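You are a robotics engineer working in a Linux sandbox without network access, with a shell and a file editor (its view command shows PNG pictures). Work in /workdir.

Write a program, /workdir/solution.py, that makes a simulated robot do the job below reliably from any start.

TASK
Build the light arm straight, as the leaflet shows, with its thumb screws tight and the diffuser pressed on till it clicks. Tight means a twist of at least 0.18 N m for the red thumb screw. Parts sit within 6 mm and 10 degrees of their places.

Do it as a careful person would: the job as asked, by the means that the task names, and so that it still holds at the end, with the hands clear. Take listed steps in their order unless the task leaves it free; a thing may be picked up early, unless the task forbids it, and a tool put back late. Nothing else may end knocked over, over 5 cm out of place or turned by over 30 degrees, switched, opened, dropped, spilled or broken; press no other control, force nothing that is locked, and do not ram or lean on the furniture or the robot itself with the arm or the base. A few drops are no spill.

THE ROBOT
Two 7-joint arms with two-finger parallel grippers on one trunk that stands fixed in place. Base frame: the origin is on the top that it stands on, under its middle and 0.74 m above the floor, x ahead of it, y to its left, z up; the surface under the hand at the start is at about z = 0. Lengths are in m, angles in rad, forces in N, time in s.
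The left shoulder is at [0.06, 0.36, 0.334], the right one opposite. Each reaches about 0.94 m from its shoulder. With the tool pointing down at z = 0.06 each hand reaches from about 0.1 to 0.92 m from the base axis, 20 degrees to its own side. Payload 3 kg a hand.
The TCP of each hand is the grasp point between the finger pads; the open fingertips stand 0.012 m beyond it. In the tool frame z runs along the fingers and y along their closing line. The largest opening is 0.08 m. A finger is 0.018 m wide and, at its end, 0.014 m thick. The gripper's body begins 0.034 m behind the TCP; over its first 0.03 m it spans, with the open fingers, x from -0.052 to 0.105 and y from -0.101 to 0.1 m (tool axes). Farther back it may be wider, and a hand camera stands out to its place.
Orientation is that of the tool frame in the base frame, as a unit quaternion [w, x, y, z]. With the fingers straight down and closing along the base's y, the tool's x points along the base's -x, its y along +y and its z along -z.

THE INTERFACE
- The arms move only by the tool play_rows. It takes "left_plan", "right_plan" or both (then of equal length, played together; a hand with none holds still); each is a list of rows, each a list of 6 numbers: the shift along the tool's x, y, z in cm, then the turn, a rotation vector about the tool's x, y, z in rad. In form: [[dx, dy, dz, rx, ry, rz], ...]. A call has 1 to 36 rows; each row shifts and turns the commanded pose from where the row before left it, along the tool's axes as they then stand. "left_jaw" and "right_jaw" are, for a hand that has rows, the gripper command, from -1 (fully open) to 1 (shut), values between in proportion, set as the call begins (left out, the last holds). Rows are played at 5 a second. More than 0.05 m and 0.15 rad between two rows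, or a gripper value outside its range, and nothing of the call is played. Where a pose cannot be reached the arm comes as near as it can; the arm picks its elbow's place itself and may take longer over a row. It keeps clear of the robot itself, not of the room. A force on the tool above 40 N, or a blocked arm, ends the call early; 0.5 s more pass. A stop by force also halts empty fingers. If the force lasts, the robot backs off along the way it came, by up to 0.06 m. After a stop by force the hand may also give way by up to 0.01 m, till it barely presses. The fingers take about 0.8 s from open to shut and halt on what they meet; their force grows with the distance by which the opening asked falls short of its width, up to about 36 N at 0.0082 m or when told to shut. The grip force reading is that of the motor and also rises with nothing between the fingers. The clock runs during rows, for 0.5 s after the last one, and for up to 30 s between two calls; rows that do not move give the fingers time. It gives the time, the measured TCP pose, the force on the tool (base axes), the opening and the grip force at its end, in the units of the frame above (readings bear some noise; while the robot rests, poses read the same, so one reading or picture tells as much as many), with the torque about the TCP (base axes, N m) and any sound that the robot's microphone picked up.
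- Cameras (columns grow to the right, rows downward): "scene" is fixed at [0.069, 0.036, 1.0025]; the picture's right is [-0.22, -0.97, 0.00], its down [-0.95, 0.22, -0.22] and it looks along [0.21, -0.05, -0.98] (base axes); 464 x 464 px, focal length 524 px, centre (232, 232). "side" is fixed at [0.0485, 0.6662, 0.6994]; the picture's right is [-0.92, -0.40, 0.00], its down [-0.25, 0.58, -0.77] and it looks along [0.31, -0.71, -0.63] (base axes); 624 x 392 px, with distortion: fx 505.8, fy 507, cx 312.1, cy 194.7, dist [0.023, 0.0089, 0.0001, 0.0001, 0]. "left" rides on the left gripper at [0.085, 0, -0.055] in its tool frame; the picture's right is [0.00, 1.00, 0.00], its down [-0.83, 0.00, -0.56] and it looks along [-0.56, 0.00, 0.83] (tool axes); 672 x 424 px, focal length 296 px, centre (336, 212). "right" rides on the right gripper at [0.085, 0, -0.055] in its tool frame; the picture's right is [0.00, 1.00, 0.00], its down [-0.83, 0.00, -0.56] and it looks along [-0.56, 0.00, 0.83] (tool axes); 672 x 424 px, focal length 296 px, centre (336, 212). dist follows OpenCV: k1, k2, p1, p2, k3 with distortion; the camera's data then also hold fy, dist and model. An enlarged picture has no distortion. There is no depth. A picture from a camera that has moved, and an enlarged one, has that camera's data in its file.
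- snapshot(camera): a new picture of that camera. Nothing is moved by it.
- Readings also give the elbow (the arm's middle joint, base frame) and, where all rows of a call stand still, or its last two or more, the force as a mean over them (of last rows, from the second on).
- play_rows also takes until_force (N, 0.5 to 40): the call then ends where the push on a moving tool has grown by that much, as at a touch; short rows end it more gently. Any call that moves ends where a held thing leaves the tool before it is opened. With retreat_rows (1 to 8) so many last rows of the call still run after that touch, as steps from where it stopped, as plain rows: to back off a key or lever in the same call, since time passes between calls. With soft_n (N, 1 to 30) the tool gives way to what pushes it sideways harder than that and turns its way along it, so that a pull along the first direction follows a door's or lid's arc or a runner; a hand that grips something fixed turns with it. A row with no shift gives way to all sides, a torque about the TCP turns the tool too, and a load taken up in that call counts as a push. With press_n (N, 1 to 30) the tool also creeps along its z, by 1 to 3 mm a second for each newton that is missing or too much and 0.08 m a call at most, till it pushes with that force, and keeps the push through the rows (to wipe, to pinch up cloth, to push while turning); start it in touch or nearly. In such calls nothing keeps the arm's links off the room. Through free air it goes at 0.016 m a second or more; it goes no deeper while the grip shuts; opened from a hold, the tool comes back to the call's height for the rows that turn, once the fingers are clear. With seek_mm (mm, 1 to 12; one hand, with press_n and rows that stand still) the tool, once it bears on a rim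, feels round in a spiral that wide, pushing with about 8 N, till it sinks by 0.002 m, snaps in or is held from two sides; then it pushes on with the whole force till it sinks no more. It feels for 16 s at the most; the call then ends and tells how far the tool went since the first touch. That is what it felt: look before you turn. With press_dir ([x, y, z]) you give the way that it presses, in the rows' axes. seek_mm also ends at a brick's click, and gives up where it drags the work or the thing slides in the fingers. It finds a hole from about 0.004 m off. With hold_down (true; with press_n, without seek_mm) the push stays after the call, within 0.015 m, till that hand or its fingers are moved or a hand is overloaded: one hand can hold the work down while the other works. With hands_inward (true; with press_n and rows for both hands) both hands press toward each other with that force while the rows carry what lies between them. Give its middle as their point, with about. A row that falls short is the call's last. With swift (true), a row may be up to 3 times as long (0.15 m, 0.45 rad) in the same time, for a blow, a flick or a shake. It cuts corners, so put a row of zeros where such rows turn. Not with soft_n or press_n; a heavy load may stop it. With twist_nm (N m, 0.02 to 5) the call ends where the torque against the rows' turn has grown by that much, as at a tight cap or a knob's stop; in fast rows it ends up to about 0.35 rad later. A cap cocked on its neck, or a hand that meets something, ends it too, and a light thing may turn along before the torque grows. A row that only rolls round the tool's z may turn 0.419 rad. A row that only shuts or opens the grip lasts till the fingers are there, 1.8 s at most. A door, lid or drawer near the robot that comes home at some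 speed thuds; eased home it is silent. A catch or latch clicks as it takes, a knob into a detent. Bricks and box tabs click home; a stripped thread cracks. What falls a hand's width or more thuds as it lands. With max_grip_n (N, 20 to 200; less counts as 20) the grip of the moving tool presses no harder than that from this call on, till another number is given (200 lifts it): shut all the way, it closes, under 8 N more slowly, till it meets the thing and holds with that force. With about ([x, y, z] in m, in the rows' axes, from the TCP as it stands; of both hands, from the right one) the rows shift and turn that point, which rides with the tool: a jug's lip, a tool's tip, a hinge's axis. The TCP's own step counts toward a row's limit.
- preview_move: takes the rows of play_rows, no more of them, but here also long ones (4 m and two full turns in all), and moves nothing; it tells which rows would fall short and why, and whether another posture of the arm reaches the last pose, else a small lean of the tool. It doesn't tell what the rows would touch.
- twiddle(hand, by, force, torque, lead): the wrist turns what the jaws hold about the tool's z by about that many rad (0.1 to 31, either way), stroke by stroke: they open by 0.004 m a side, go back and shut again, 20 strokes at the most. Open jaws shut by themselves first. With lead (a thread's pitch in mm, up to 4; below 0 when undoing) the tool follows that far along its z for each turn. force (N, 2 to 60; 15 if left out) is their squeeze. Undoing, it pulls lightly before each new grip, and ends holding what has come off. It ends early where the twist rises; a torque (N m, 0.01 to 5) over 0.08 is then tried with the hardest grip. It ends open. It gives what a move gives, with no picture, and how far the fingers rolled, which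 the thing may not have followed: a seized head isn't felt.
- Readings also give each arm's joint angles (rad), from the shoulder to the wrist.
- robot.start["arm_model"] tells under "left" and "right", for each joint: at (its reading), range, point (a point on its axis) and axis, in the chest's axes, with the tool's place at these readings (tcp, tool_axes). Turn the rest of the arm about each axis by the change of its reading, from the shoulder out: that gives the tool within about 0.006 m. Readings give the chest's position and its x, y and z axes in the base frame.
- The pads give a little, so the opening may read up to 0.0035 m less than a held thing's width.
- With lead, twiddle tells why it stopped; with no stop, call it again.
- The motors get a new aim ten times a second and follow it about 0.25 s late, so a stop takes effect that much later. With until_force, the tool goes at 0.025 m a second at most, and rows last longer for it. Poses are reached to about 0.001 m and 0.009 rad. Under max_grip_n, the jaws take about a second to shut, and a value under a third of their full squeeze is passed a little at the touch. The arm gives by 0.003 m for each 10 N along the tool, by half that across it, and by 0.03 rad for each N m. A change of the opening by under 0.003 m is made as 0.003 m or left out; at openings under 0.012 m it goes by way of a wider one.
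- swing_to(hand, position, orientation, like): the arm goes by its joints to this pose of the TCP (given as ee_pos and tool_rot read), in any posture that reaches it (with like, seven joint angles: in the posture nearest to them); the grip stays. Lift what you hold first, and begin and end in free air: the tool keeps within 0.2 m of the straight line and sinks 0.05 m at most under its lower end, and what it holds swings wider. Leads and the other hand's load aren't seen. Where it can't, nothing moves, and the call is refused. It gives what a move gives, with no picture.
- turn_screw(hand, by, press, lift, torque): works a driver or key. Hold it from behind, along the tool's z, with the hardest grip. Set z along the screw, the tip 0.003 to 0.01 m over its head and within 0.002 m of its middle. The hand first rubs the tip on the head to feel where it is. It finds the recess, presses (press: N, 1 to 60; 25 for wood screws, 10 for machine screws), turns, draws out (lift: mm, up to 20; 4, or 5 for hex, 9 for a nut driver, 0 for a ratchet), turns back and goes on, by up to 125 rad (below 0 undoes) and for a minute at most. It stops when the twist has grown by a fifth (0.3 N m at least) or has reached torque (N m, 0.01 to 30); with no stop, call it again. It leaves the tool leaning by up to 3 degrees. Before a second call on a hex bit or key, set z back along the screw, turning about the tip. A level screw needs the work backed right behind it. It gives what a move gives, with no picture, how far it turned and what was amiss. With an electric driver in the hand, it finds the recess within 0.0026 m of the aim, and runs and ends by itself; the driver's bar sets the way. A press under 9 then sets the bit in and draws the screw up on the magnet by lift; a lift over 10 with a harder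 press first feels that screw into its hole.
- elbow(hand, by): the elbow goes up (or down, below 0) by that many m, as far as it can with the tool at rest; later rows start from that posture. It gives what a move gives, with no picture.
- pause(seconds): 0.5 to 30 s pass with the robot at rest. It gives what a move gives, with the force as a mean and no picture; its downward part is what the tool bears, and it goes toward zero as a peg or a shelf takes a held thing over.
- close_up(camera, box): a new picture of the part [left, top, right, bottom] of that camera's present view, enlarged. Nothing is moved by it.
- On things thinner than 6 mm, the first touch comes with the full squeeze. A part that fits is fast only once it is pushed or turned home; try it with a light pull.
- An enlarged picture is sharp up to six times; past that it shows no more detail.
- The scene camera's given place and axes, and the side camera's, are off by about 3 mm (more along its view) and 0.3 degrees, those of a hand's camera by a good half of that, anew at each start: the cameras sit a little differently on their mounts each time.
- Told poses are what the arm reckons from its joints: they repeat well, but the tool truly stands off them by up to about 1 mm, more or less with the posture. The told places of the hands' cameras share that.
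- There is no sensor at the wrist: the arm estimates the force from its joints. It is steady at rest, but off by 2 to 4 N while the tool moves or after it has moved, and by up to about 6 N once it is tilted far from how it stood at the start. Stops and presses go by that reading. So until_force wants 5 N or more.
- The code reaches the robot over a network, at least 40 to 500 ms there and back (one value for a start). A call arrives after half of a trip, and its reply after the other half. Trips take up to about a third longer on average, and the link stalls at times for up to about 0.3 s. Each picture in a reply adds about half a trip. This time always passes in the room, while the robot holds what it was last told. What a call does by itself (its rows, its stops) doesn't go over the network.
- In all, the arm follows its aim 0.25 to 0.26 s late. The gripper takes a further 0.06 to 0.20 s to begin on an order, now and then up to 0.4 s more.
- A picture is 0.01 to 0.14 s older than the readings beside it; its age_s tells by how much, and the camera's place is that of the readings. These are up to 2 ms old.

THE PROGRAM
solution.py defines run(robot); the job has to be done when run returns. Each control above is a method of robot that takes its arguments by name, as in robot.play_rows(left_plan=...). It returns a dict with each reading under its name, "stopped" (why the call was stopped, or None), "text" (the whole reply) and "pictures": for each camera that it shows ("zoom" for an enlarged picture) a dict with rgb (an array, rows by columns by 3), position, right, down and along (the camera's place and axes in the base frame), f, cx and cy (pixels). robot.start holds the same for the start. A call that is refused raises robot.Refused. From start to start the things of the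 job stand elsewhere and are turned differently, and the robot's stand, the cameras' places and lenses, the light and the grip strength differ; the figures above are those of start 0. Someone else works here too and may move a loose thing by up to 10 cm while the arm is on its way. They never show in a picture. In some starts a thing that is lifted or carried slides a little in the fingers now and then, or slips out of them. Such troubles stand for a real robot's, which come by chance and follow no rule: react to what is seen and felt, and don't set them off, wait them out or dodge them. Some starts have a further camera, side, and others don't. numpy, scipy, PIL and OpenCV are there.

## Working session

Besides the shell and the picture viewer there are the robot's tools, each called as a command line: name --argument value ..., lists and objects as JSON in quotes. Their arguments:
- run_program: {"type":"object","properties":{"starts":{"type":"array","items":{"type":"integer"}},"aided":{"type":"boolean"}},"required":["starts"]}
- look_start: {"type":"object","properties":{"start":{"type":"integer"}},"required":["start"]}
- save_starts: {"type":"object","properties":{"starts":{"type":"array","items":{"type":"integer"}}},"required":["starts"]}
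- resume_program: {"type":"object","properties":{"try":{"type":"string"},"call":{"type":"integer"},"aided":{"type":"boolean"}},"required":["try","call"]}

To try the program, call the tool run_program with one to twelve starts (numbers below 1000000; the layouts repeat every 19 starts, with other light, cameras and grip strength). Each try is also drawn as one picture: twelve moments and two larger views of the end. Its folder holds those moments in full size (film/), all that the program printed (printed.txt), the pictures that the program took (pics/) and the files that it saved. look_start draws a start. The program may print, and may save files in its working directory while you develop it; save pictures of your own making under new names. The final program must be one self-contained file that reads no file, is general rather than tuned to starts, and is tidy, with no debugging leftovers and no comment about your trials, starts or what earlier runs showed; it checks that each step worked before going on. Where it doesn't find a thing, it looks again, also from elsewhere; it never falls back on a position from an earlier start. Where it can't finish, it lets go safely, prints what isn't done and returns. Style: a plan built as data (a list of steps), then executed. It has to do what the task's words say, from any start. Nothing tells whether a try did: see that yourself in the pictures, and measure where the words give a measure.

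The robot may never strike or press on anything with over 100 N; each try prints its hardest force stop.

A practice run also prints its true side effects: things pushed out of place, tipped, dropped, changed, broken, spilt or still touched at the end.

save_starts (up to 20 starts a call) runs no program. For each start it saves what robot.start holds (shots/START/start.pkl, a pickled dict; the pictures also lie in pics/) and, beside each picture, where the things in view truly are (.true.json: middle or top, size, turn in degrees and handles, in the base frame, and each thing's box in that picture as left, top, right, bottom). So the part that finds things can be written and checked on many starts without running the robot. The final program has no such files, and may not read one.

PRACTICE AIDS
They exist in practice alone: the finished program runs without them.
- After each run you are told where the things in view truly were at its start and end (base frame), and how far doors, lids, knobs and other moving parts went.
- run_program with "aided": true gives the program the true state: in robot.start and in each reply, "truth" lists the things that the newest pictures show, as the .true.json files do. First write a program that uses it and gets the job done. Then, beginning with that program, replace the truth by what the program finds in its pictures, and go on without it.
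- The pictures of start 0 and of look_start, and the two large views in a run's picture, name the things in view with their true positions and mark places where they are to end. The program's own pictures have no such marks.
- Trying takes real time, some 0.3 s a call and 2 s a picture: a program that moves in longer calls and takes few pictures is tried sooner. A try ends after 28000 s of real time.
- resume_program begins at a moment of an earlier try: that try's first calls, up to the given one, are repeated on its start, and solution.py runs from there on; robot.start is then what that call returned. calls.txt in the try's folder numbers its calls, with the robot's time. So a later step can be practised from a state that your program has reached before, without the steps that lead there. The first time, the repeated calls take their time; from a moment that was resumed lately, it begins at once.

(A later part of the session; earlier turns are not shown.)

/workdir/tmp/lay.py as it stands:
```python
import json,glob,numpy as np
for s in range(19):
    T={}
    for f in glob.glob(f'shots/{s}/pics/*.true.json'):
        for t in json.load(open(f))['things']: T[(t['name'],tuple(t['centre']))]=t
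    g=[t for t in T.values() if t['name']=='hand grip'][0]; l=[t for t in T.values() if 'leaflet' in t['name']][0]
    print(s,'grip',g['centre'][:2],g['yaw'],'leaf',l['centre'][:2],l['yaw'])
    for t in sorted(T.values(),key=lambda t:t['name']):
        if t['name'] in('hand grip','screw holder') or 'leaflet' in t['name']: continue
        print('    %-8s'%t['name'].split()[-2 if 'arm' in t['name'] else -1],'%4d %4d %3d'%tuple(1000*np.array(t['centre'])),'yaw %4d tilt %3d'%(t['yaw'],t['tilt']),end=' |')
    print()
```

View /workdir/tmp/sv.png

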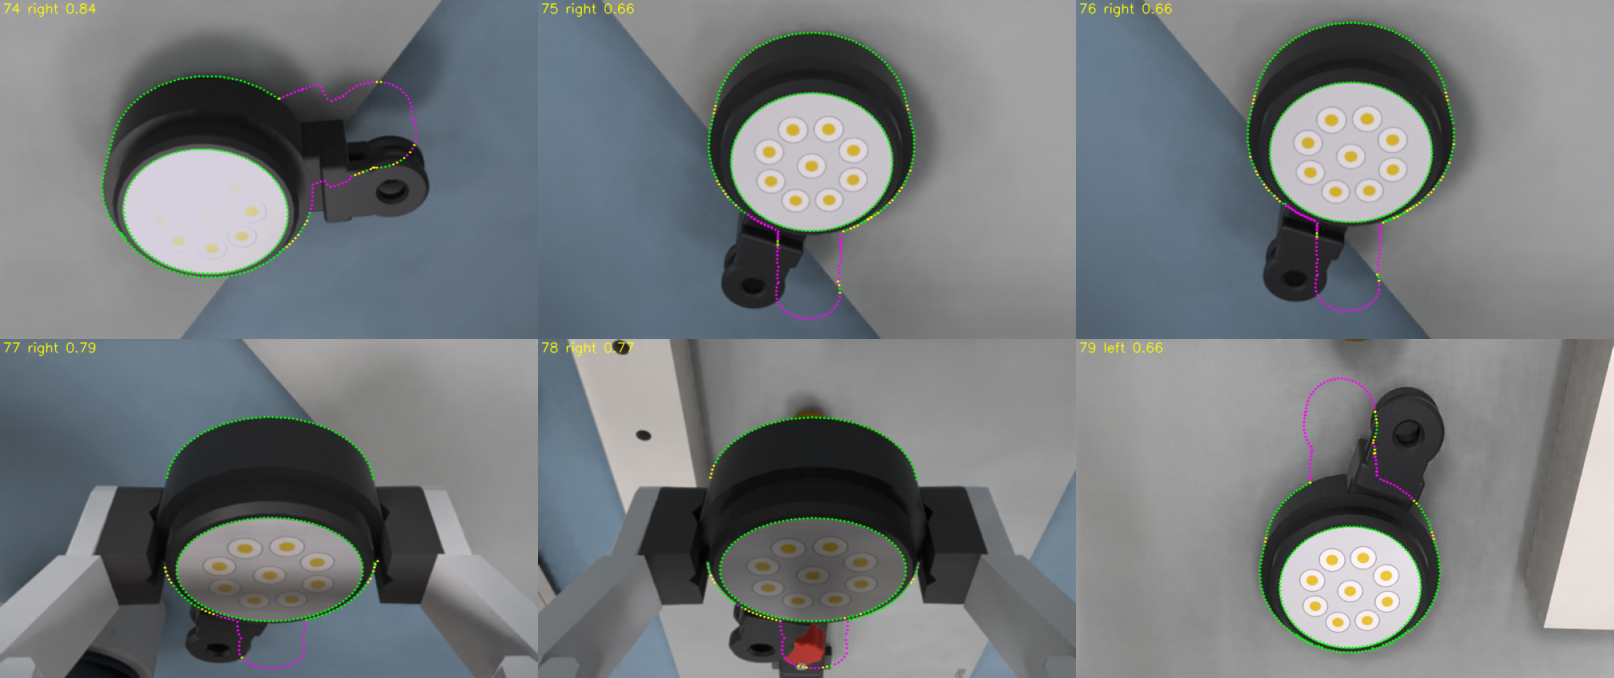

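```bash
cd /workdir; cat runs/014_start15/log.txt | grep -v "^ *[0-9.]* pause" | grep -v "stopped: stopped\|identify" | sed -n 20,400p | cut -c1-330 | grep -v "play_rows\|^  view" | sed "s/'orientation': \[[^]]*\], //" | cut -c1-300
```

```text
SURVEYED thumb [433.  44.  36.]; thumb [408. 100.  20.]; blue [247. -31.  18.]; gold [355.  34.  19.]; lamp [357. -57.  18.]; diffuser [261. 101.  23.]; thumb [ 419. -188.   13.] [2.6s cpu]
INSPECT red thumb screw [432.67  43.75  58.35] yaw -90.21 up [-0.01  -0.007  1.   ]
    33.2 swing_to right {} -> [ 429.  -139.5  176.4] F[-0.6, -1.9, -0.2] w 0.0799 gf 0 q[ 0.32  0.02  0.24  2.45 -0.1   0.91 -0.57] (2.7s)
    35.9 swing_to right {} -> [452.4   9.8 119.4] F[-1.0, -0.8, 0.7] w 0.0799 gf 0 q[ 0.51  0.33  0.24  2.26 -0.15  0.56 -1.23] (2.4s)
INSPECTED [1.1s cpu]
PICKING red thumb screw aside: right tool [432.2  42.7  58.9] z [-0.01  0.01 -1.  ] y [-0.87 -0.5   0.  ] lean 1 open 39 cost 0.27 | grasp [0. 0. 1.] z [ 0.  0. -1.] w 25.4 [0.1s cpu]
    41.8 swing_to right {} -> [432.3  42.3 114.9] F[-0.9, -0.4, -0.5] w 0.0799 gf 0 q[ 0.59  0.36  0.23  2.23 -0.13  0.56 -1.18] (1.4s)
REFIT True red thumb screw share 0.76 (1) [432.14  42.94  57.92] yaw -90.26 up [-0.008  0.001  1.   ] moved [ 0.18  0.11 -0.02] 0.6deg [0.1s cpu]
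HELD True red thumb screw share 0.91 (1) [430.83  41.91 113.68] yaw -45.92 up [-0.018  0.009  1.   ] moved [-1.18 -0.29 -0.02] 44.2deg hold [-0.05  1.1   1.01] axis [ 0.013 -0.003 -1.   ] [0.1s cpu]
ASIDE right tool [180.6  31.   46. ] z [-0. -0. -1.] y [-0.24 -0.97 -0.  ] lean 0 open 39 cost 0.69 | grasp [0.3 1.1 1. ] z [ 0.01 -0.   -1.  ] w 24.6 [0.1s cpu]
    57.4 swing_to right {} -> [281.8  70.6 156.5] F[0.0, 0.8, -0.6] w 0.0241 gf 28 q[-0.08  0.2   1.13  2.52 -0.68  0.43 -1.12] (4.1s)
    59.0 swing_to right {} -> [180.3  30.7 114.4] F[0.6, 1.1, 0.1] w 0.0241 gf 28 q[-0.18  0.33  1.33  2.66 -0.7   0.51 -1.13] (2.6s)
HELD True red thumb screw share 0.89 (1) [179.59  29.21 114.01] yaw -0.12 up [-0.014  0.002  1.   ] moved [-0.73 -0.66  0.53] 0.1deg hold [-0.56  1.89  0.49] axis [ 0.014 -0.004 -1.   ] [0.1s cpu]
         >> stopped in row 18 (right hand): the force on the tool changed by as much as was asked; the commanded pose now lies on the row's line, as far along as the tool got
PICKING red thumb screw aside: right tool [405.4 100.6  24.6] z [ 0.01 -0.01 -1.  ] y [-0.56 -0.83  0.  ] lean 1 open 24 cost 0.31 | grasp [  4.   -0.5 -24. ] z [-0.99  0.12  0.  ] w 10.0 [0.1s cpu]
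    73.4 swing_to right {} -> [405.2 100.4 114.5] F[-2.9, -0.7, 0.5] w 0.0382 gf 0 q[ 0.6   0.43  0.32  2.12 -0.24  0.62 -1.45] (2.2s)
REFIT True red thumb screw share 0.95 (1) [425.52  86.93  21.05] yaw -131.99 up [ 0.992 -0.124  0.018] moved [ 0.22 -0.23  0.  ] 0.5deg [0.1s cpu]
HELD True red thumb screw share 0.93 (1) [425.11  86.12 110.6 ] yaw -124.37 up [ 0.961 -0.277  0.007] moved [-0.28 -1.16 -0.09] 9.2deg hold [24.41  0.71  4.38] axis [ 1.    -0.018  0.012] [0.1s cpu]
ASIDE right tool [ 196.9 -136.1   16.6] z [-0.01 -0.   -1.  ] y [ 0.02  1.   -0.  ] lean 1 open 23 cost 1.58 | grasp [  3.6  -2.2 -24.4] z [-0.96  0.28  0.01] w 9.1 [0.2s cpu]
   REFUSED swing_to {'hand': 'right', 'position': array([ 0.197, -0.136,  0.115]), 'like': array([ 0.042,  0.217,  1.098,  2.628,  2.718, -0.454, -1.607])} it found no way there; nothing moved
   REFUSED swing_to {'hand': 'right', 'position': array([ 0.197, -0.136,  0.115]), 'like': array([ 1.906,  0.195, -1.015,  2.626, -2.733, -0.452, -2.597])} it found no way there; nothing moved
===== Trying to slide the long blue arm into the grip: the right arm finds no way there
SURVEY
    92.2 swing_to right {} -> [ 419.3 -380.5  329.8] F[1.2, 0.3, -0.2] w 0.0086 gf 28 q[-0.05 -0.58 -0.    2.64 -0.    1.09 -0.05] (4.3s)
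SURVEYED thumb [ 418. -379.  326.]; thumb [210.   2.  23.]; blue [247. -31.  18.]; gold [355.  34.  19.]; lamp [357. -57.  18.]; diffuser [261. 101.  22.]; thumb [ 419. -188.   13.] [2.2s cpu]
ASIDE right tool [ 194.4 -132.8   16.6] z [ 0.01 -0.01 -1.  ] y [-0.72 -0.69 -0.  ] lean 1 open 23 cost 1.86 | grasp [  3.6  -2.2 -24.4] z [-0.96  0.28  0.01] w 9.1 [0.3s cpu]
   101.1 swing_to right {} -> [ 496.5 -256.2  225.8] F[0.0, -0.3, -0.1] w 0.0086 gf 28 q[ 0.68 -0.24 -0.48  2.7  -1.16  0.42  0.48] (4.0s)
   REFUSED swing_to {'hand': 'right', 'position': array([ 0.194, -0.133,  0.115]), 'like': array([ 2.026,  0.222, -1.11 ,  2.627, -2.706, -0.454,  1.333])} it found no way there; nothing moved
   REFUSED swing_to {'hand': 'right', 'position': array([ 0.194, -0.133,  0.115]), 'like': array([-1.115, -0.222,  2.032,  2.627, -2.706, -0.454,  1.333])} it found no way there; nothing moved
===== Trying to slide the long blue arm into the grip: the right arm finds no way there
SURVEY
   104.4 swing_to right {} -> [ 419.9 -380.3  329.7] F[-0.7, 0.9, -0.9] w 0.0086 gf 28 q[ 0.02 -0.59 -0.07  2.64 -0.04  1.09 -0.02] (2.9s)
SURVEYED thumb [ 418. -379.  326.]; thumb [209.   2.  23.]; blue [247. -31.  18.]; gold [355.  34.  19.]; lamp [357. -57.  18.]; diffuser [261. 101.  22.]; thumb [ 419. -188.   13.] [1.7s cpu]
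ASIDE right tool [ 193.1 -133.9   16.6] z [ 0.01  0.   -1.  ] y [-0.02 -1.   -0.  ] lean 1 open 23 cost 1.97 | grasp [  3.6  -2.2 -24.4] z [-0.96  0.28  0.01] w 9.1 [0.2s cpu]
   REFUSED swing_to {'hand': 'right', 'position': array([ 0.418, -0.085,  0.194]), 'like': array([ 0.139,  0.015,  0.723,  2.492,  2.193, -0.138,  1.187])} it found no way there; nothing moved
   112.7 swing_to right {} -> [ 479.4 -114.3  331.6] F[-0.3, -2.3, 0.2] w 0.0086 gf 28 q[ 0.2  -0.34  0.25  2.55  0.92  0.66  0.55] (2.9s)
   REFUSED swing_to {'hand': 'right', 'position': array([ 0.193, -0.134,  0.115]), 'like': array([ 0.147,  0.181,  1.021,  2.634,  2.742, -0.438,  1.543])} it found no way there; nothing moved
   REFUSED swing_to {'hand': 'right', 'position': array([ 0.217, -0.007,  0.127]), 'like': array([ 1.719,  0.116, -0.795,  2.609, -2.108, -0.162,  0.459])} it found no way there; nothing moved
   115.6 swing_to right {} -> [479.4 -86.2 324.4] F[0.0, -0.8, -0.9] w 0.0086 gf 28 q[ 0.56 -0.29  0.01  2.56  0.12  0.45  0.52] (2.6s)
   REFUSED swing_to {'hand': 'right', 'position': array([ 0.193, -0.134,  0.115]), 'like': array([ 2.02 ,  0.2  , -1.095,  2.635, -2.737, -0.438,  0.583])} it found no way there; nothing moved
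===== Trying to slide the long blue arm into the grip: the right arm finds no way there
SURVEY
   118.1 swing_to right {} -> [ 420.3 -380.1  330.4] F[-0.6, 0.1, 0.4] w 0.0086 gf 28 q[-0.03 -0.58 -0.02  2.64 -0.02  1.09 -0.04] (2.6s)
SURVEYED thumb [ 418. -379.  326.]; thumb [209.   2.  23.]; blue [247. -31.  18.]; gold [355.  34.  19.]; lamp [357. -57.  18.]; diffuser [261. 101.  22.]; thumb [ 419. -188.   13.] [2.1s cpu]
ASIDE right tool [ 195.6 -137.2   16.6] z [-0.01  0.01 -1.  ] y [ 0.72  0.69 -0.  ] lean 1 open 23 cost 2.21 | grasp [  3.6  -2.2 -24.4] z [-0.96  0.28  0.01] w 9.1 [0.2s cpu]
   127.9 swing_to right {} -> [448.6 -69.7 254.2] F[0.0, -1.0, 0.0] w 0.0086 gf 28 q[ 0.96 -0.16 -0.47  2.6  -1.59  0.09 -1.02] (5.6s)
   REFUSED swing_to {'hand': 'right', 'position': array([ 0.196, -0.137,  0.115]), 'like': array([ 1.935,  0.185, -1.045,  2.638, -2.729, -0.441, -1.817])} it found no way there; nothing moved
===== Trying to slide the long blue arm into the grip: the right arm finds no way there
SURVEY
   131.9 swing_to right {} -> [ 420.  -380.3  330.2] F[0.1, -0.4, -0.2] w 0.0086 gf 29 q[-0.04 -0.58 -0.02  2.64 -0.01  1.09 -0.05] (4.6s)
SURVEYED thumb [ 418. -379.  326.]; thumb [209.   2.  23.]; blue [247. -31.  18.]; gold [355.  34.  19.]; lamp [357. -57.  18.]; diffuser [261. 101.  23.]; thumb [ 419. -188.   13.] [2.2s cpu]
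ASIDE right tool [179.4 167.2  16.6] z [ 0.01 -0.01 -1.  ] y [-0.72 -0.69 -0.  ] lean 1 open 23 cost 0.52 | grasp [  3.6  -2.2 -24.4] z [-0.96  0.28  0.01] w 9.1 [0.3s cpu]
   140.9 swing_to right {} -> [179.  166.9 114.9] F[0.1, 0.6, -0.5] w 0.0086 gf 28 q[ 0.98  0.36  0.35  2.25 -0.24  0.57 -0.82] (4.7s)
HELD True red thumb screw share 0.94 (1) [195.32 148.62 106.59] yaw -93.02 up [ 0.961 -0.197 -0.192] moved [-0.07 -0.11  0.28] 11.9deg hold [23.99  1.22  8.33] axis [ 0.98  -0.001  0.201] [0.1s cpu]
         >> right hand out of reach, approached as far as the arm can: row 1 (row 1: the arm would meet the other arm; short by 0.004 m and 0.0 rad)
===== Trying to slide the long blue arm into the grip: something lies where the red thumb screw should go
SURVEY
   150.1 swing_to right {} -> [ 420.  -380.4  329.8] F[0.3, 0.4, 0.3] w 0.0086 gf 28 q[-0.04 -0.58 -0.02  2.64 -0.01  1.09 -0.05] (4.5s)
SURVEYED thumb [ 418. -379.  326.]; thumb [210.   2.  23.]; blue [247. -31.  18.]; gold [355.  34.  19.]; lamp [357. -57.  18.]; diffuser [261. 101.  23.]; thumb [ 419. -188.   13.] [2.2s cpu]
ASIDE right tool [ 272.7 -121.2   24. ] z [-0.2   0.   -0.98] y [ 0.  1. -0.] lean 12 open 23 cost 1.61 | grasp [  3.   -1.9 -25.2] z [-0.96  0.19  0.2 ] w 9.1 [0.1s cpu]
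   158.2 swing_to right {} -> [ 272.6 -121.6  114.4] F[-0.4, -0.7, -0.1] w 0.0086 gf 29 q[ 0.58 -0.12  0.25  2.88  0.35  0.55  0.52] (3.4s)
HELD True red thumb screw share 0.95 (1) [ 248.34 -121.62  111.07] yaw 89.91 up [ 0.543 -0.84  -0.002] moved [ 0.62 -1.22 -0.04] 45.8deg hold [23.37  0.08  8.29] axis [0.979 0.003 0.203] [0.1s cpu]
INSPECT short gold arm [356.57  34.3   10.54] yaw -28.19 up [0.13  0.12  0.984]
   173.8 swing_to right {} -> [ 420.2 -379.2  329.9] F[-1.6, -0.3, 1.5] w 0.0227 gf 0 q[-0.04 -0.58 -0.02  2.64 -0.01  1.09 -0.05] (2.3s)
   176.5 swing_to left {} -> [375.3  68.4 120.1] F[0.4, -0.4, -2.2] w 0.0799 gf 0 q[ 0.43  0.08  0.31  2.64 -0.06  0.43 -1.3 ] (1.7s)
INSPECTED [1.0s cpu]
PICKING short gold arm aside: left tool [355.3  34.6  23.1] z [ 0. -0. -1.] y [-0.47 -0.88  0.  ] lean 0 open 29 cost 0.59 | grasp [ 0.   0.  14.8] z [ 0.  0. -1.] w 15.4 [0.2s cpu]
   182.3 swing_to left {} -> [355.2  34.5 115.3] F[1.7, 1.0, -1.4] w 0.0799 gf 0 q[ 0.58  0.12  0.24  2.6  -0.07  0.42 -2.74] (2.7s)
REFIT True short gold arm share 0.93 (1) [355.55  34.47   8.06] yaw 152.41 up [-0.002 -0.017  1.   ] moved [ 0.15 -0.29 -0.26] 1.0deg [0.1s cpu]
HELD True short gold arm share 0.85 (1) [355.21  33.85 100.73] yaw 152.33 up [ 0.003 -0.005  1.   ] moved [0.74 0.69 1.08] 1.0deg hold [ 0.28 -0.83 13.69] axis [ 0.006 -0.016 -1.   ] [0.1s cpu]
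ASIDE left tool [179.  179.5  13.7] z [ 0.02  0.01 -1.  ] y [-0.71 -0.71 -0.02] lean 1 open 23 cost 4.10 | grasp [ 0.4  1.1 13.7] z [-0.01 -0.02 -1.  ] w 16.0 [0.2s cpu]
   REFUSED swing_to {'hand': 'left', 'position': array([0.178, 0.178, 0.115]), 'like': array([-0.642, -0.312,  1.423,  2.831, -2.422, -0.453, -0.677])} it found no way there; nothing moved
===== Trying to slide the long blue arm into the grip: the left arm finds no way there
ASIDE left tool [ 178.9 -194.6   13.7] z [ 0.02 -0.01 -1.  ] y [-1.   -0.   -0.02] lean 1 open 23 cost 2.00 | grasp [ 0.4  1.1 13.7] z [-0.01 -0.02 -1.  ] w 16.0 [0.3s cpu]
   201.0 swing_to left {} -> [ 178.5 -194.1  115. ] F[0.0, -0.5, -1.5] w 0.0155 gf 28 q[ 0.92  0.43  0.43  2.16 -0.34  0.61 -3.11] (4.2s)
HELD True short gold arm share 0.86 (1) [ 179.67 -193.66  101.11] yaw 90.39 up [-0.003 -0.004  1.   ] moved [ 0.17  0.83 -0.21] 0.3deg hold [-0.53 -1.02 13.9 ] axis [ 0.005 -0.014 -1.   ] [0.1s cpu]
   220.8 swing_to left {} -> [419.7 390.2 330.2] F[0.0, -0.1, -0.4] w 0.0234 gf 0 q[-0.08 -0.58 -0.01  2.64 -0.01  1.09 -0.08] (3.7s)
===== Not done: slide the long blue arm into the grip
===== Not done: stand the first thumb screw in its joint
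===== Not done: tighten the first thumb screw
===== Not done: slide the short gold arm into the blue one
===== Not done: stand the second thumb screw in its joint
===== Not done: tighten the second thumb screw
===== Not done: slide the lamp into the gold arm
===== Not done: stand the third thumb screw in its joint
===== Not done: tighten the third thumb screw
===== Not done: set the diffuser on the lamp
===== Not done: press the diffuser on till it clicks
```

```bash
cd /workdir; grep -h -B1 "REFUSED" runs/014_start{0,1,8}/log.txt runs/012*/log.txt | sed "s/'orientation': \[[^]]*\], //" | cut -c1-260; echo; grep -h "out of reach" runs/01[24]*/log.txt | cut -c1-220; echo; grep -n "=====" runs/014_start1/log.txt | head -20; python3 tmp/lay.py 2>/dev/null | head -60
```

```text
   164.9 swing_to left {} -> [401.9  -0.9 215. ] F[-0.4, 1.9, 0.2] w 0.0239 gf 36 q[ 0.15 -0.02  0.79  2.71  0.54 -0.17 -0.66] (2.4s)
   REFUSED swing_to {'hand': 'left', 'position': array([0.366, 0.093, 0.115]), 'like': array([ 0.454,  0.045,  0.257,  2.709, -0.036,  0.389, -1.037])} it found no way there; nothing moved
   REFUSED swing_to {'hand': 'left', 'position': array([0.366, 0.093, 0.115]), 'like': array([ 0.144,  0.052,  0.558,  2.709, -0.078,  0.39 , -1.007])} it found no way there; nothing moved
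   REFUSED swing_to {'hand': 'left', 'position': array([0.366, 0.093, 0.115]), 'like': array([ 0.821,  0.044, -0.101,  2.709,  0.006,  0.389, -1.067])} it found no way there; nothing moved
--
FETCHED right tool [365.5  93.7  60. ] z [ 0.  0. -1.] y [ 1.   -0.09  0.  ] lean 0 open 39 cost 0.93 | grasp [0.2 0.3 0.7] z [-0. -0. -1.] w 24.7 [14.7s cpu]
   REFUSED swing_to {'hand': 'right', 'position': array([0.365, 0.094, 0.115]), 'like': array([ 0.415,  0.408,  0.547,  2.224, -0.383,  0.596, -3.377])} it found no way there; nothing moved
   REFUSED swing_to {'hand': 'right', 'position': array([0.365, 0.094, 0.115]), 'like': array([ 0.158,  0.504,  0.803,  2.205, -0.609,  0.661, -3.227])} it found no way there; nothing moved
--
   168.2 swing_to right {} -> [388.2 121.  158.7] F[0.0, -0.8, -0.7] w 0.0241 gf 28 q[ 0.46  0.33  0.56  2.32  0.82  0.12 -0.43] (4.6s)
   REFUSED swing_to {'hand': 'right', 'position': array([0.532, 0.08 , 0.375]), 'like': array([ 0.157,  0.182,  0.822,  1.984,  1.8  , -0.262, -0.997])} it found no way there; nothing moved
   REFUSED swing_to {'hand': 'right', 'position': array([0.352, 0.086, 0.204]), 'like': array([ 0.279,  0.238,  0.904,  2.282,  1.978, -0.197, -1.243])} it found no way there; nothing moved
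   REFUSED swing_to {'hand': 'right', 'position': array([ 0.363, -0.007,  0.143]), 'like': array([ 0.209,  0.222,  0.836,  2.466,  1.89 , -0.136, -1.317])} it found no way there; nothing moved
   REFUSED swing_to {'hand': 'right', 'position': array([ 0.336, -0.06 ,  0.134]), 'like': array([ 0.042,  0.165,  1.041,  2.621,  1.805, -0.224, -1.158])} it found no way there; nothing moved
   REFUSED swing_to {'hand': 'right', 'position': array([ 0.304, -0.038,  0.12 ]), 'like': array([ 0.113,  0.244,  0.995,  2.531,  2.112, -0.212, -1.556])} it found no way there; nothing moved
   REFUSED swing_to {'hand': 'right', 'position': array([ 0.293, -0.055,  0.137]), 'like': array([ 0.139,  0.241,  1.021,  2.492,  2.26 , -0.401, -1.676])} it found no way there; nothing moved
   REFUSED swing_to {'hand': 'right', 'position': array([ 0.255, -0.098,  0.129]), 'like': array([ 0.137,  0.181,  1.041,  2.578,  2.424, -0.425, -1.729])} it found no way there; nothing moved
   REFUSED swing_to {'hand': 'right', 'position': array([ 0.31 , -0.083,  0.141]), 'like': array([ 0.12 ,  0.157,  1.01 ,  2.575,  2.16 , -0.369, -1.577])} it found no way there; nothing moved
   REFUSED swing_to {'hand': 'right', 'position': array([0.366, 0.066, 0.156]), 'like': array([ 0.294,  0.319,  0.83 ,  2.341,  1.724, -0.156, -1.337])} it found no way there; nothing moved
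   REFUSED swing_to {'hand': 'right', 'position': array([ 0.228, -0.067,  0.134]), 'like': array([ 0.195,  0.151,  1.122,  2.603,  2.34 , -0.381, -1.598])} it found no way there; nothing moved
--
MEETING right 28 spread 91 [ 0.37  0.3  -0.88] [0.2s cpu]
   REFUSED swing_to {'hand': 'right', 'position': array([ 0.336, -0.008,  0.149]), 'like': array([ 0.989,  0.116,  0.184,  2.729,  1.025, -0.285, -0.587])} it found no way there; nothing moved
   REFUSED swing_to {'hand': 'right', 'position': array([ 0.336, -0.008,  0.149]), 'like': array([ 1.225,  0.107, -0.069,  2.754,  0.902, -0.268, -0.467])} it found no way there; nothing moved
   REFUSED swing_to {'hand': 'right', 'position': array([ 0.336, -0.008,  0.149]), 'like': array([ 0.738,  0.135,  0.449,  2.702,  1.139, -0.31 , -0.707])} it found no way there; nothing moved
--
   591.0 swing_to left {} -> [479.9 307.  359.8] F[1.4, 1.1, -0.8] w 0.0380 gf 0 q[-0.43 -0.24  0.78  2.24 -0.49  1.49  0.22] (3.2s)
   REFUSED swing_to {'hand': 'left', 'position': array([0.4  , 0.242, 0.118]), 'like': array([-1.252,  0.485,  1.661,  2.816, -1.63 ,  1.009,  1.508])} it found no way there; nothing moved
--
   595.2 swing_to left {} -> [354.9 100.2 125.9] F[1.3, 0.2, -2.1] w 0.0380 gf 0 q[-0.92  0.75  1.58  2.71 -1.52  0.99  1.18] (2.6s)
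   REFUSED swing_to {'hand': 'left', 'position': array([0.302, 0.037, 0.209]), 'like': array([-1.096,  1.077,  1.774,  2.903, -2.055,  0.925,  1.513])} it found no way there; nothing moved
   REFUSED swing_to {'hand': 'left', 'position': array([0.33 , 0.077, 0.183]), 'like': array([-1.188,  0.771,  1.87 ,  2.886, -1.917,  0.867,  1.437])} it found no way there; nothing moved
   597.4 swing_to left {} -> [321.   73.7 178.3] F[1.1, 0.4, -2.5] w 0.0380 gf 0 q[-1.09  0.92  1.78  2.8  -1.54  0.96  1.26] (2.1s)
   REFUSED swing_to {'hand': 'left', 'position': array([0.302, 0.037, 0.209]), 'like': array([-1.16 ,  0.832,  1.864,  2.876, -2.024,  0.712,  1.633])} it found no way there; nothing moved
   REFUSED swing_to {'hand': 'left', 'position': array([0.444, 0.191, 0.346]), 'like': array([-0.837,  0.059,  1.707,  2.886, -2.18 ,  2.074,  1.926])} it found no way there; nothing moved

         >> right hand out of reach, approached as far as the arm can: row 1 (row 1: the arm would meet the other arm; short by 0.004 m and 0.0 rad)

19:===== Done: find the board and the hand grip
110:===== Done: slide the long blue arm into the grip
175:===== Trying to stand the first thumb screw in its joint: the right hand did not get hold of the red thumb screw
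204:===== Trying to stand the first thumb screw in its joint: the red thumb screw is no longer where it was
233:===== Trying to stand the first thumb screw in its joint: the red thumb screw is no longer where it was
262:===== Trying to stand the first thumb screw in its joint: the red thumb screw is no longer where it was
396:===== Done: stand the first thumb screw in its joint
425:===== Done: tighten the first thumb screw
508:===== Done: slide the short gold arm into the blue one
588:===== Done: stand the second thumb screw in its joint
596:===== Trying to tighten the second thumb screw: the short gold arm is not in its place
603:===== Trying to tighten the second thumb screw: the short gold arm is not in its place
632:===== Done: tighten the second thumb screw
739:===== Done: slide the lamp into the gold arm
819:===== Done: stand the third thumb screw in its joint
849:===== Done: tighten the third thumb screw
899:===== Done: set the diffuser on the lamp
915:===== Done: press the diffuser on till it clicks
0 grip [0.365, 0.146] -90.0 leaf [0.628, 0.018] -90.0
    blue      274  220  17 yaw  -30 tilt   0 |    screw     420   87  21 yaw   48 tilt  90 |    screw     509  -37  13 yaw  -15 tilt  90 |    screw     263 -123  21 yaw -157 tilt  90 |    gold      283   -9  17 yaw   68 tilt   0 |    lamp      238  126  18 yaw   36 tilt   0 |    diffuser  301 -199  16 yaw  -71 tilt   0 |
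1 grip [0.365, 0.146] -90.0 leaf [0.616, 0.059] -86.0
    arm       345   30   8 yaw  -90 tilt   0 |    blue      265   77  17 yaw  138 tilt   0 |    screw     455   36  13 yaw   83 tilt  91 |    screw     390  -49  20 yaw  -22 tilt  90 |    screw     447 -300   9 yaw   -4 tilt  72 |    gold      283  -73  17 yaw  160 tilt   0 |    lamp      459 -192  18 yaw  106 tilt   0 |    diffuser  345 -136  16 yaw  102 tilt   0 |
2 grip [0.365, 0.146] -90.0 leaf [0.578, 0.018] -90.0
    arm       345   30   8 yaw  -90 tilt   0 |    blue      232  262  17 yaw -108 tilt   0 |    screw     418   86  21 yaw -146 tilt  90 |    screw     414  154  21 yaw   46 tilt  90 |    screw     469 -237  13 yaw  -21 tilt  58 |    gold      380  -12  17 yaw  -98 tilt   0 |    lamp      261 -218  18 yaw  -13 tilt   0 |    diffuser  344 -239  16 yaw -165 tilt   0 |
3 grip [0.365, 0.196] -90.0 leaf [0.613, 0.111] -88.0
    arm       345   80   8 yaw  -90 tilt   0 |    blue      274  310  17 yaw -143 tilt   0 |    screw     380   50  21 yaw -174 tilt  90 |    screw     449  119  17 yaw   -8 tilt  71 |    screw     335 -139  17 yaw   97 tilt  72 |    gold      333   -5  17 yaw  177 tilt   0 |    lamp      224 -115  18 yaw   26 tilt   0 |    diffuser  228   82  16 yaw -127 tilt   0 |
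4 grip [0.365, 0.046] -90.0 leaf [0.6, -0.042] -93.0
    arm       345  -70   8 yaw  -90 tilt   0 |    blue      269   44  17 yaw    7 tilt   0 |    screw     444  -68  21 yaw   47 tilt  90 |    screw     413   48  17 yaw  107 tilt  72 |    screw     455 -320  13 yaw   88 tilt  91 |    gold      324  -71  17 yaw  -15 tilt   0 |    lamp      337 -226  18 yaw  140 tilt   0 |    diffuser  241 -336  14 yaw   73 tilt  17 |
5 grip [0.365, 0.096] -90.0 leaf [0.606, -0.022] -87.0
    arm       345  -20   8 yaw  -90 tilt   0 |    blue      217  139  15 yaw   28 tilt  13 |    screw     403   91  21 yaw -107 tilt  90 |    screw     427   30  17 yaw   12 tilt  72 |    screw     321 -162  21 yaw  -82 tilt  90 |    gold      309  -12  17 yaw  124 tilt   0 |    lamp      371 -129  18 yaw  -80 tilt   0 |    diffuser  502 -309   8 yaw    6 tilt   0 |
6 grip [0.365, 0.196] -90.0 leaf [0.616, 0.062] -88.0
    arm       345   80   8 yaw  -90 tilt   0 |    blue      283  209  17 yaw  105 tilt   0 |    screw     486   22  12 yaw -153 tilt  90 |    screw     404  110  17 yaw  149 tilt  72 |    screw     358 -180  21 yaw  108 tilt  90 |    gold      309  -13  17 yaw  -66 tilt   0 |    lamp      447 -159  18 yaw  136 tilt   0 |    diffuser  308 -201  14 yaw -107 tilt  15 |
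7 grip [0.315, 0.096] -90.0 leaf [0.546, 0.009] -87.0
    arm       295  -20   8 yaw  -90 tilt   0 |    blue      292  213  17 yaw  -39 tilt   0 |    screw     397   79  21 yaw   82 tilt  90 |    screw     371  -12  21 yaw  119 tilt  90 |    screw     408 -286  13 yaw   99 tilt  91 |    gold      271   33  17 yaw   86 tilt   0 |    lamp      172   46  18 yaw  -11 tilt   0 |    diffuser  304 -250  16 yaw   87 tilt   0 |
8 grip [0.365, 0.046] -90.0 leaf [0.615, -0.076] -86.0
    arm       345  -70   8 yaw  -90 tilt   0 |    blue      200  198   9 yaw  -85 tilt   0 |    screw     432  -11  17 yaw -139 tilt  72 |    screw     433 -150  36 yaw  -90 tilt   0 |    screw     382 -330  13 yaw   -1 tilt  91 |    gold      334  -68  17 yaw  161 tilt   0 |    lamp      200 -262  14 yaw   26 tilt  11 |    diffuser  265 -345  15 yaw    6 tilt  17 |
9 grip [0.365, 0.146] -90.0 leaf [0.617, 0.04] -89.0
    arm       345   30   8 yaw  -90 tilt   0 |    blue      287  223  17 yaw   25 tilt   0 |    screw     487   10   9 yaw   22 tilt  72 |    screw     429   56  17 yaw -124 tilt  72 |    screw     371 -180  21 yaw   38 tilt  90 |    gold      312  -30  17 yaw  166 tilt   0 |    lamp      216   66  15 yaw   62 tilt  23 |    diffuser  301 -250  14 yaw  -62 tilt  14 |
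10 grip [0.365, 0.146] -90.0 leaf [0.611, -0.014] -95.0
    arm       345   30   8 yaw  -90 tilt   0 |    blue      135  186   9 yaw  113 tilt   0 |    screw     496   31  23 yaw    0 tilt 180 |    screw     364    1  31 yaw  -95 tilt 180 |    screw     226 -117  14 yaw -125 tilt  63 |    gold      300   49  17 yaw  165 tilt   0 |    lamp      215 -233  15 yaw   57 tilt  20 |    diffuser  380 -210  16 yaw  175 tilt   0 |
11 grip [0.315, 0.146] -90.0 leaf [0.571, 0.043] -87.0
    arm       295   30   8 yaw  -90 tilt   0 |    blue      194   70  17 yaw   10 tilt   0 |    screw     395  151  17 yaw   83 tilt  72 |    screw     459   10   9 yaw   -8 tilt  72 |    screw     159 -192   9 yaw  -28 tilt  72 |    gold      274  -40  17 yaw  -76 tilt   0 |    lamp      254 -270  10 yaw    8 tilt   0 |    diffuser  313 -184  16 yaw  -61 tilt   0 |
12 grip [0.315, 0.096] -90.0 leaf [0.565, -0.063] -90.0
    arm       295  -20   8 yaw  -90 tilt   0 |    blue      401   90  17 yaw  129 tilt   0 |    screw     456  -26   9 yaw   10 tilt  72 |    screw     445  -66  23 yaw  -22 tilt 180 |    screw     338 -323  23 yaw  -91 tilt 180 |    gold      267    1  17 yaw  -22 tilt   0 |    lamp      269 -296  17 yaw  -89 tilt  12 |    diffuser  135 -217   8 yaw -115 tilt   0 |
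13 grip [0.365, 0.146] -90.0 leaf [0.603, 0.008] -90.0
    arm       345   30   8 yaw  -90 tilt   0 |    blue      254  131  17 yaw  -25 tilt   0 |    screw     418   75  21 yaw -128 tilt  90 |    screw     449  128  17 yaw    7 tilt  72 |    screw     517 -247  13 yaw  -64 tilt  90 |    gold      334  -32  17 yaw    8 tilt   0 |    lamp      287 -237  18 yaw -173 tilt   0 |    diffuser  383 -246  15 yaw -167 tilt  18 |
14 grip [0.365, 0.146] -90.0 leaf [0.612, 0.084] -85.0
    arm       345   30   8 yaw  -90 tilt   0 |    blue      235  267  17 yaw   27 tilt   0 |    screw     421  152  17 yaw  112 tilt  72 |    screw     358  -23  31 yaw -126 tilt 180 |    screw     458 -301   9 yaw  -35 tilt  72 |    gold      277   77  17 yaw   29 tilt   0 |    lamp      312 -200  18 yaw -132 tilt   0 |    diffuser  210  -57  13 yaw  119 tilt  12 |
15 grip [0.365, 0.196] -90.0 leaf [0.59, 0.029] -89.0
    arm       345   80   8 yaw  -90 tilt   0 |    blue      245  -31  17 yaw -150 tilt   0 |    screw     433   44  36 yaw  -90 tilt   0 |    screw     408  100  21 yaw -124 tilt  90 |    screw     419 -189  13 yaw   -5 tilt  91 |    gold      354   34  17 yaw  152 tilt   0 |    lamp      357  -57  18 yaw    0 tilt   0 |    diffuser  262  102  16 yaw   27 tilt   0 |
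16 grip [0.315, 0.196] -90.0 leaf [0.557, 0.12] -88.0
    arm       295   80   8 yaw  -90 tilt   0 |    blue      212  147  17 yaw  -81 tilt   0 |    screw     352  137  21 yaw   91 tilt  90 |    screw     432   68  13 yaw   33 tilt  90 |    screw     141 -238  12 yaw  -58 tilt  90 |    gold      236   35  17 yaw   26 tilt   0 |    lamp      234  -79  18 yaw   47 tilt   0 |    diffuser  136  -66   8 yaw  -50 tilt   0 |
17 grip [0.365, 0.146] -90.0 leaf [0.607, 0.057] -84.0
    arm       345   30   8 yaw  -90 tilt   0 |    blue      300  259  17 yaw  165 tilt   0 |    screw     426   35  21 yaw -111 tilt  90 |    screw     423   96  21 yaw  144 tilt  90 |    screw     195 -171  13 yaw -161 tilt  90 |    gold      328   13  17 yaw  -70 tilt   0 |    lamp      158 -255  10 yaw   87 tilt   0 |    diffuser  285 -226  16 yaw  -87 tilt   0 |
18 grip [0.315, 0.196] -90.0 leaf [0.557, 0.077] -90.0
    arm       295   80   8 yaw  -90 tilt   0 |    blue      189  220  17 yaw   34 tilt   0 |    screw     406  192  13 yaw   81 tilt  91 |    screw     433  146  12 yaw  -15 tilt  90 |    screw     345 -248  13 yaw   47 tilt  90 |    gold      288   47  17 yaw  100 tilt   0 |    lamp      170  125  18 yaw  -36 tilt   0 |    diffuser  162 -157  13 yaw -109 tilt  13 |
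```

```bash
cd /workdir; awk '/Done: slide the long blue/{f=1} /Done: stand the first/{f=0} f' runs/014_start1/log.txt | grep -v "^ *[0-9.]* pause" | grep -v "stopped: stopped" | cut -c1-220 | head -120
```

```text
===== Done: slide the long blue arm into the grip
SURVEY
   119.1 swing_to left {} -> [420.3 390.3 329.8] F[-0.4, -1.3, 1.2] w 0.0293 gf 0 q[-0.06 -0.58 -0.02  2.64 -0.01  1.09 -0.07] (1.7s)
  view 19 scene f 920
     identify red thumb screw 0.88 [477.93  34.24  12.97] yaw -92.55 up [ 0.891 -0.453  0.002]
     identify red thumb screw 0.92 [398.46 -28.89  20.92] yaw -29.66 up [ 0.974 -0.224  0.032]
     identify short gold arm 0.85 [282.18 -74.97   7.99] yaw -20.70 up [ 0.    -0.001  1.   ]
     identify short gold arm 0.85 [282.18 -74.97   7.99] yaw -20.70 up [ 0.    -0.001  1.   ]
  view 20 scene f 905
     identify red thumb screw 0.96 [ 433.36 -287.01   16.46] yaw -3.95 up [ 0.883 -0.322  0.342]
     identify short gold arm 0.91 [282.3  -74.66   7.94] yaw 159.61 up [-0.  0.  1.]
     identify video lamp 0.00 None
     identify video lamp 0.93 [ 456.77 -182.52    8.34] yaw 105.46 up [-0.013 -0.011  1.   ]
     identify white diffuser 0.96 [ 345.16 -138.3     7.94] yaw -11.07 up [ 0. -0.  1.]
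SURVEYED thumb [455.  35.  13.]; thumb [390. -50.  20.]; thumb [ 447. -303.    9.]; gold [282. -75.  17.]; lamp [ 460. -194.   19.]; diffuser [ 345. -138.   16.] [2.8s cpu]
INSPECT red thumb screw [398.46 -28.89  20.92] yaw -29.66 up [ 0.974 -0.224  0.032]
   128.4 swing_to left {} -> [389.8 -10.  120.2] F[0.5, -0.5, 0.6] w 0.0293 gf 0 q[ 0.56  0.23  0.26  2.42 -0.13  0.5  -0.64] (2.9s)
  view 21 left f 1179
     identify red thumb screw 0.97 [399.37 -27.6   21.2 ] yaw -27.15 up [ 0.982 -0.186  0.019]
INSPECTED [0.6s cpu]
PICKING red thumb screw goal: left tool [394.1 -32.3  39.3] z [ 0.17 -0.05 -0.98] y [-0.37 -0.93 -0.02] lean 10 open 19 cost 1.16 | grasp [17.3 -6.6 -6. ] z [-0.94  0.35  0.  ] w 12.0 [2.5s cpu]
   136.4 swing_to left {} -> [393.3 -33.8 115.2] F[-0.6, -0.8, 0.4] w 0.0293 gf 0 q[ 0.72  0.26  0.13  2.42 -0.4   0.34 -2.3 ] (4.7s)
   138.0 play_rows left {'left_plan': 1, 'left_jaw': 0.525} -> [393.4 -33.7 115.3] F[-0.6, -0.7, 0.5] w 0.0194 gf 0  (0.9s)
  view 22 left f 1770
REFIT True red thumb screw share 0.78 (1) [398.68 -29.15  19.23] yaw -13.07 up [ 0.901 -0.43  -0.063] moved [-0.33 -1.64 -0.14] 15.5deg [0.1s cpu]
   141.1 play_rows left {'left_plan': 1} -> [396.  -28.3 114.9] F[-1.1, -1.0, 0.8] w 0.0194 gf 0  (0.9s)
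   145.1 play_rows left {'left_plan': 4, 'until_force': 10} -> [394.  -32.8  38.2] F[-0.9, -2.0, 0.6] w 0.0194 gf 0  (2.7s)
   146.3 play_rows left {'left_plan': 1, 'left_jaw': 1.0, 'max_grip_n': 200} -> [393.9 -32.5  38. ] F[-0.5, -1.9, 0.3] w 0.0114 gf 30  (1.8s)
   148.6 play_rows left {'left_plan': 7} -> [395.  -28.  114.9] F[0.1, -1.0, 0.6] w 0.0114 gf 30  (3.2s)
  view 23 left f 998
HELD True red thumb screw share 0.87 (1) [400.49 -24.85  98.59] yaw -20.50 up [ 0.546 -0.838  0.01 ] moved [ 1.03 -0.39  0.43] 31.5deg hold [ 1.18 -5.91 16.62] axis [ 0.001 -0.997 -0.073] [0.1s cpu]
ASIDE left tool [256.2  12.2  37.2] z [ 0.    0.07 -1.  ] y [-0.    1.    0.07] lean 4 open 26 cost 0.38 | grasp [  5.6 -16.1  -4.7] z [-0.39  0.92 -0.07] w 11.9 [0.1s cpu]
   156.6 swing_to left {} -> [256.    6.6 114.7] F[0.0, -1.2, 0.1] w 0.0114 gf 30 q[ 0.98  0.05  0.09  2.67 -0.09  0.48  1.14] (8.7s)
  view 24 left f 974
HELD True red thumb screw share 0.93 (1) [256.25   0.96  98.16] yaw 178.99 up [-0.371 -0.928  0.021] moved [ 1.89 -1.05  0.12] 45.1deg hold [-0.15 -6.91 15.98] axis [ 0.026 -0.995 -0.093] [0.1s cpu]
   160.0 play_rows left {'left_plan': 1} -> [254.9   5.5 114.6] F[0.5, -1.2, 0.6] w 0.0114 gf 30  (1.4s)
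   165.1 play_rows left {'left_plan': 20, 'until_force': 8} -> [255.   12.5  38.1] F[-1.0, -1.3, 0.9] w 0.0114 gf 30  (6.7s)
         >> stopped in row 20 (left hand): the force on the tool changed by as much as was asked; the commanded pose now lies on the row's line, as far along as the tool got
   166.4 play_rows left {'left_plan': 1, 'left_jaw': 0.35250000000000004} -> [255.   12.5  38. ] F[-0.8, -1.6, 0.4] w 0.0262 gf 0  (2.0s)
   168.6 play_rows left {'left_plan': 7} -> [254.6   5.4 115.2] F[0.8, -0.6, 0.6] w 0.0262 gf 0  (1.8s)
INSPECT red thumb screw [255.3    7.16  21.53] yaw 179.82 up [-0.372 -0.928 -0.003]
   171.6 swing_to left {} -> [419.9 390.4 329.9] F[0.6, 0.2, 1.1] w 0.0262 gf 0 q[-0.01 -0.58 -0.07  2.64 -0.04  1.08 -0.05] (2.0s)
   173.9 swing_to right {} -> [275.2  -4.3 120.2] F[0.2, -0.7, 0.7] w 0.0800 gf 0 q[ 0.63  0.05  0.39  2.68 -0.06  0.42 -1.03] (1.6s)
  view 25 right f 1165
     identify red thumb screw 0.99 [255.73   8.04  20.79] yaw 177.51 up [ 0.973 -0.229  0.019]
INSPECTED [0.6s cpu]
PICKING red thumb screw goal: right tool [254.8  32.8  24.3] z [ 0.01 -0.19 -0.98] y [-1.   -0.04  0.  ] lean 11 open 24 cost 0.48 | grasp [  3.8  -0.9 -24.7] z [-0.96  0.23  0.17] w 10.0 [2.4s cpu]
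   180.7 swing_to right {} -> [255.   32.8 114.8] F[-0.5, -1.5, 0.2] w 0.0800 gf 0 q[ 0.86  0.17  0.26  2.48 -0.21  0.69 -0.31] (3.3s)
   182.6 play_rows right {'right_plan': 1, 'right_jaw': 0.4} -> [255.   32.7 114.8] F[-0.6, -1.6, 0.1] w 0.0240 gf 0  (1.1s)
  view 26 right f 1302
REFIT True red thumb screw share 0.97 (1) [255.52   8.85  20.78] yaw 173.70 up [ 0.976 -0.216  0.031] moved [-0.02  0.81 -0.28] 1.1deg [0.1s cpu]
   185.7 play_rows right {'right_plan': 1} -> [255.1  33.5 114.7] F[-1.7, -1.1, 0.5] w 0.0240 gf 0  (0.9s)
   190.2 play_rows right {'right_plan': 4, 'until_force': 10} -> [255.1  33.4  23.8] F[-1.7, -1.1, 2.6] w 0.0240 gf 0  (3.5s)
   191.7 play_rows right {'right_plan': 1, 'right_jaw': 1.0, 'max_grip_n': 200} -> [255.1  33.2  23.8] F[-1.7, -1.3, 2.6] w 0.0000 gf 23  (1.0s)
   193.0 play_rows right {'right_plan': 1, 'right_jaw': 0.4} -> [255.1  33.2  23.8] F[-1.6, -1.3, 2.6] w 0.0240 gf 0  (0.8s)
   195.4 play_rows right {'right_plan': 8} -> [254.2  33.2 114.6] F[0.3, -1.6, -0.6] w 0.0240 gf 0  (1.7s)
===== Trying to stand the first thumb screw in its joint: the right hand did not get hold of the red thumb screw
SURVEY
   198.1 swing_to right {} -> [ 419.6 -380.7  330.2] F[0.9, 0.4, 0.6] w 0.0240 gf 0 q[-0.04 -0.59 -0.02  2.64 -0.01  1.08 -0.04] (2.3s)
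  view 27 scene f 920
     identify red thumb screw 0.85 [477.96  34.2   12.88] yaw -92.30 up [ 0.888 -0.46  -0.001]
     identify red thumb screw 0.88 [256.93 118.17  20.42] yaw -134.12 up [ 0.988 -0.037 -0.15 ]
     identify short gold arm 0.85 [282.13 -74.89   7.99] yaw -20.79 up [ 0.    -0.001  1.   ]
     identify short gold arm 0.85 [282.14 -74.86   7.98] yaw -20.73 up [ 0.    -0.001  1.   ]
  view 28 scene f 905
     identify red thumb screw 0.96 [ 433.38 -287.07   16.4 ] yaw -3.91 up [ 0.883 -0.322  0.342]
     identify short gold arm 0.91 [282.32 -74.67   7.94] yaw 159.62 up [-0.  0.  1.]
     identify video lamp 0.00 None
     identify video lamp 0.94 [ 456.76 -182.52    8.3 ] yaw 105.46 up [-0.013 -0.011  1.   ]
     identify white diffuser 0.99 [ 345.6  -138.82   12.46] yaw -0.18 up [ 0.153 -0.132  0.979]
SURVEYED thumb [455.  35.  13.]; thumb [268. 137.  24.]; thumb [ 447. -303.    9.]; gold [282. -75.  17.]; lamp [ 460. -194.   19.]; diffuser [ 344. -138.   20.] [2.7s cpu]
INSPECT red thumb screw [477.96  34.2   12.88] yaw -92.30 up [ 0.888 -0.46  -0.001]
   207.3 swing_to left {} -> [458.  193.7 241.5] F[-0.3, -0.7, -0.1] w 0.0262 gf 0 q[ 0.28 -0.18  0.12  2.51 -0.02  0.88 -0.96] (2.9s)
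   209.7 swing_to left {} -> [490.3  54.9 120.2] F[-0.7, 0.1, 1.7] w 0.0262 gf 0 q[ 0.44  0.3   0.17  2.3  -0.1   0.55 -1.93] (2.1s)
  view 29 left f 1220
     identify red thumb screw 0.00 [433.08  33.67  20.45] yaw 103.24 up [ 0.964 -0.267 -0.011]
   214.3 swing_to left {} -> [520.6 269.6 316.5] F[0.3, -1.2, 0.3] w 0.0262 gf 0 q[ 0.17 -0.27  0.06  2.44 -0.13  0.85 -0.94] (2.2s)
   216.6 swing_to left {} -> [420.  390.4 329.7] F[-0.4, -0.8, 0.4] w 0.0262 gf 0 q[-0.08 -0.58 -0.    2.64 -0.    1.08 -0.07] (1.6s)
   220.1 swing_to right {} -> [490.2  15.1 120.3] F[0.7, -1.2, 1.4] w 0.0240 gf 0 q[ 0.5   0.4   0.22  2.14 -0.16  0.61 -1.79] (2.1s)
  view 30 right f 1197
     identify red thumb screw 0.53 [475.86  34.64  13.31] yaw 88.26 up [0.982 0.191 0.001]
===== Trying to stand the first thumb screw in its joint: the red thumb screw is no longer where it was
SURVEY
   225.8 swing_to right {} -> [ 419.9 -380.1  330.3] F[0.9, 0.3, -0.1] w 0.0240 gf 0 q[-0.04 -0.59 -0.01  2.64 -0.    1.08 -0.05] (3.0s)
  view 31 scene f 920
     identify red thumb screw 0.89 [477.95  34.3   12.82] yaw -91.78 up [ 0.89  -0.455 -0.003]
     identify red thumb screw 0.87 [257.05 118.37  19.88] yaw 169.48 up [ 0.926 -0.351 -0.139]
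     identify short gold arm 0.85 [282.17 -74.97   7.99] yaw -20.73 up [ 0.    -0.001  1.   ]
     identify short gold arm 0.85 [282.16 -74.97   7.99] yaw -20.73 up [ 0.    -0.001  1.   ]
  view 32 scene f 905
     identify red thumb screw 0.96 [ 433.36 -287.02   16.5 ] yaw -3.60 up [ 0.883 -0.324  0.34 ]
     identify short gold arm 0.91 [282.32 -74.67   7.94] yaw 159.66 up [-0.  0.  1.]
     identify video lamp 0.00 None
     identify video lamp 0.93 [ 456.78 -182.53    8.37] yaw 105.43 up [-0.015 -0.012  1.   ]
     identify white diffuser 0.96 [ 345.19 -138.29    7.94] yaw -11.24 up [ 0. -0.  1.]
SURVEYED thumb [455.  35.  13.]; thumb [268. 138.  23.]; thumb [ 447. -303.    9.]; gold [282. -75.  17.]; lamp [ 460. -194.   19.]; diffuser [ 345. -138.   16.] [2.8s cpu]
INSPECT red thumb screw [477.95  34.3   12.82] yaw -91.78 up [ 0.89  -0.455 -0.003]
   235.7 swing_to left {} -> [544.2  76.5 237.1] F[-0.3, -1.2, 0.7] w 0.0262 gf 0 q[ 0.34  0.07  0.19  2.35 -0.18  0.46 -1.62] (3.7s)
   237.1 swing_to left {} -> [490.4  54.8 120.3] F[-1.4, -0.9, 0.4] w 0.0262 gf 0 q[ 0.43  0.3   0.18  2.31 -0.11  0.55 -1.93] (2.8s)
  view 33 left f 1220
     identify red thumb screw 0.00 [430.02  17.43  20.51] yaw 119.92 up [ 0.866 -0.5   -0.   ]
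   242.2 swing_to left {} -> [491.5 286.8 304.3] F[-1.4, -0.9, 1.0] w 0.0262 gf 0 q[ 0.04 -0.35  0.15  2.55 -0.03  0.84 -0.49] (2.8s)
   244.1 swing_to left {} -> [419.9 390.1 330.5] F[-0.5, -1.2, 0.7] w 0.0262 gf 0 q[-0.07 -0.59 -0.01  2.64 -0.01  1.08 -0.08] (1.4s)
   247.5 swing_to right {} -> [490.4  15.2 119.9] F[0.3, -1.5, 2.0] w 0.0240 gf 0 q[ 0.5   0.4   0.22  2.14 -0.15  0.61 -1.8 ] (2.4s)
  view 34 right f 1207
     identify red thumb screw 0.57 [476.12  34.51  13.87] yaw 87.68 up [ 0.982  0.191 -0.001]
===== Trying to stand the first thumb screw in its joint: the red thumb screw is no longer where it was
SURVEY
   253.2 swing_to right {} -> [ 419.7 -380.6  329.3] F[0.1, 0.1, -1.0] w 0.0240 gf 0 q[-0.04 -0.59 -0.02  2.64 -0.    1.08 -0.05] (3.1s)
  view 35 scene f 920
     identify red thumb screw 0.86 [477.92  34.24  12.86] yaw -91.97 up [ 0.89  -0.456 -0.002]
     identify red thumb screw 0.88 [256.93 118.25  20.37] yaw -154.83 up [ 0.987 -0.089 -0.131]
     identify short gold arm 0.85 [282.2  -74.99   7.99] yaw -20.69 up [ 0.    -0.001  1.   ]
     identify short gold arm 0.85 [282.2  -74.98   7.99] yaw -20.68 up [ 0.    -0.001  1.   ]
  view 36 scene f 905
     identify red thumb screw 0.96 [ 433.32 -287.     16.7 ] yaw -3.60 up [ 0.88  -0.327  0.345]
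     identify short gold arm 0.91 [282.32 -74.67   7.94] yaw 159.63 up [-0.  0.  1.]
     identify video lamp 0.00 None
     identify video lamp 0.94 [ 456.77 -182.54    8.33] yaw 105.42 up [-0.014 -0.011  1.   ]
     identify white diffuser 0.96 [ 345.19 -138.29    7.94] yaw -10.50 up [ 0. -0.  1.]
```

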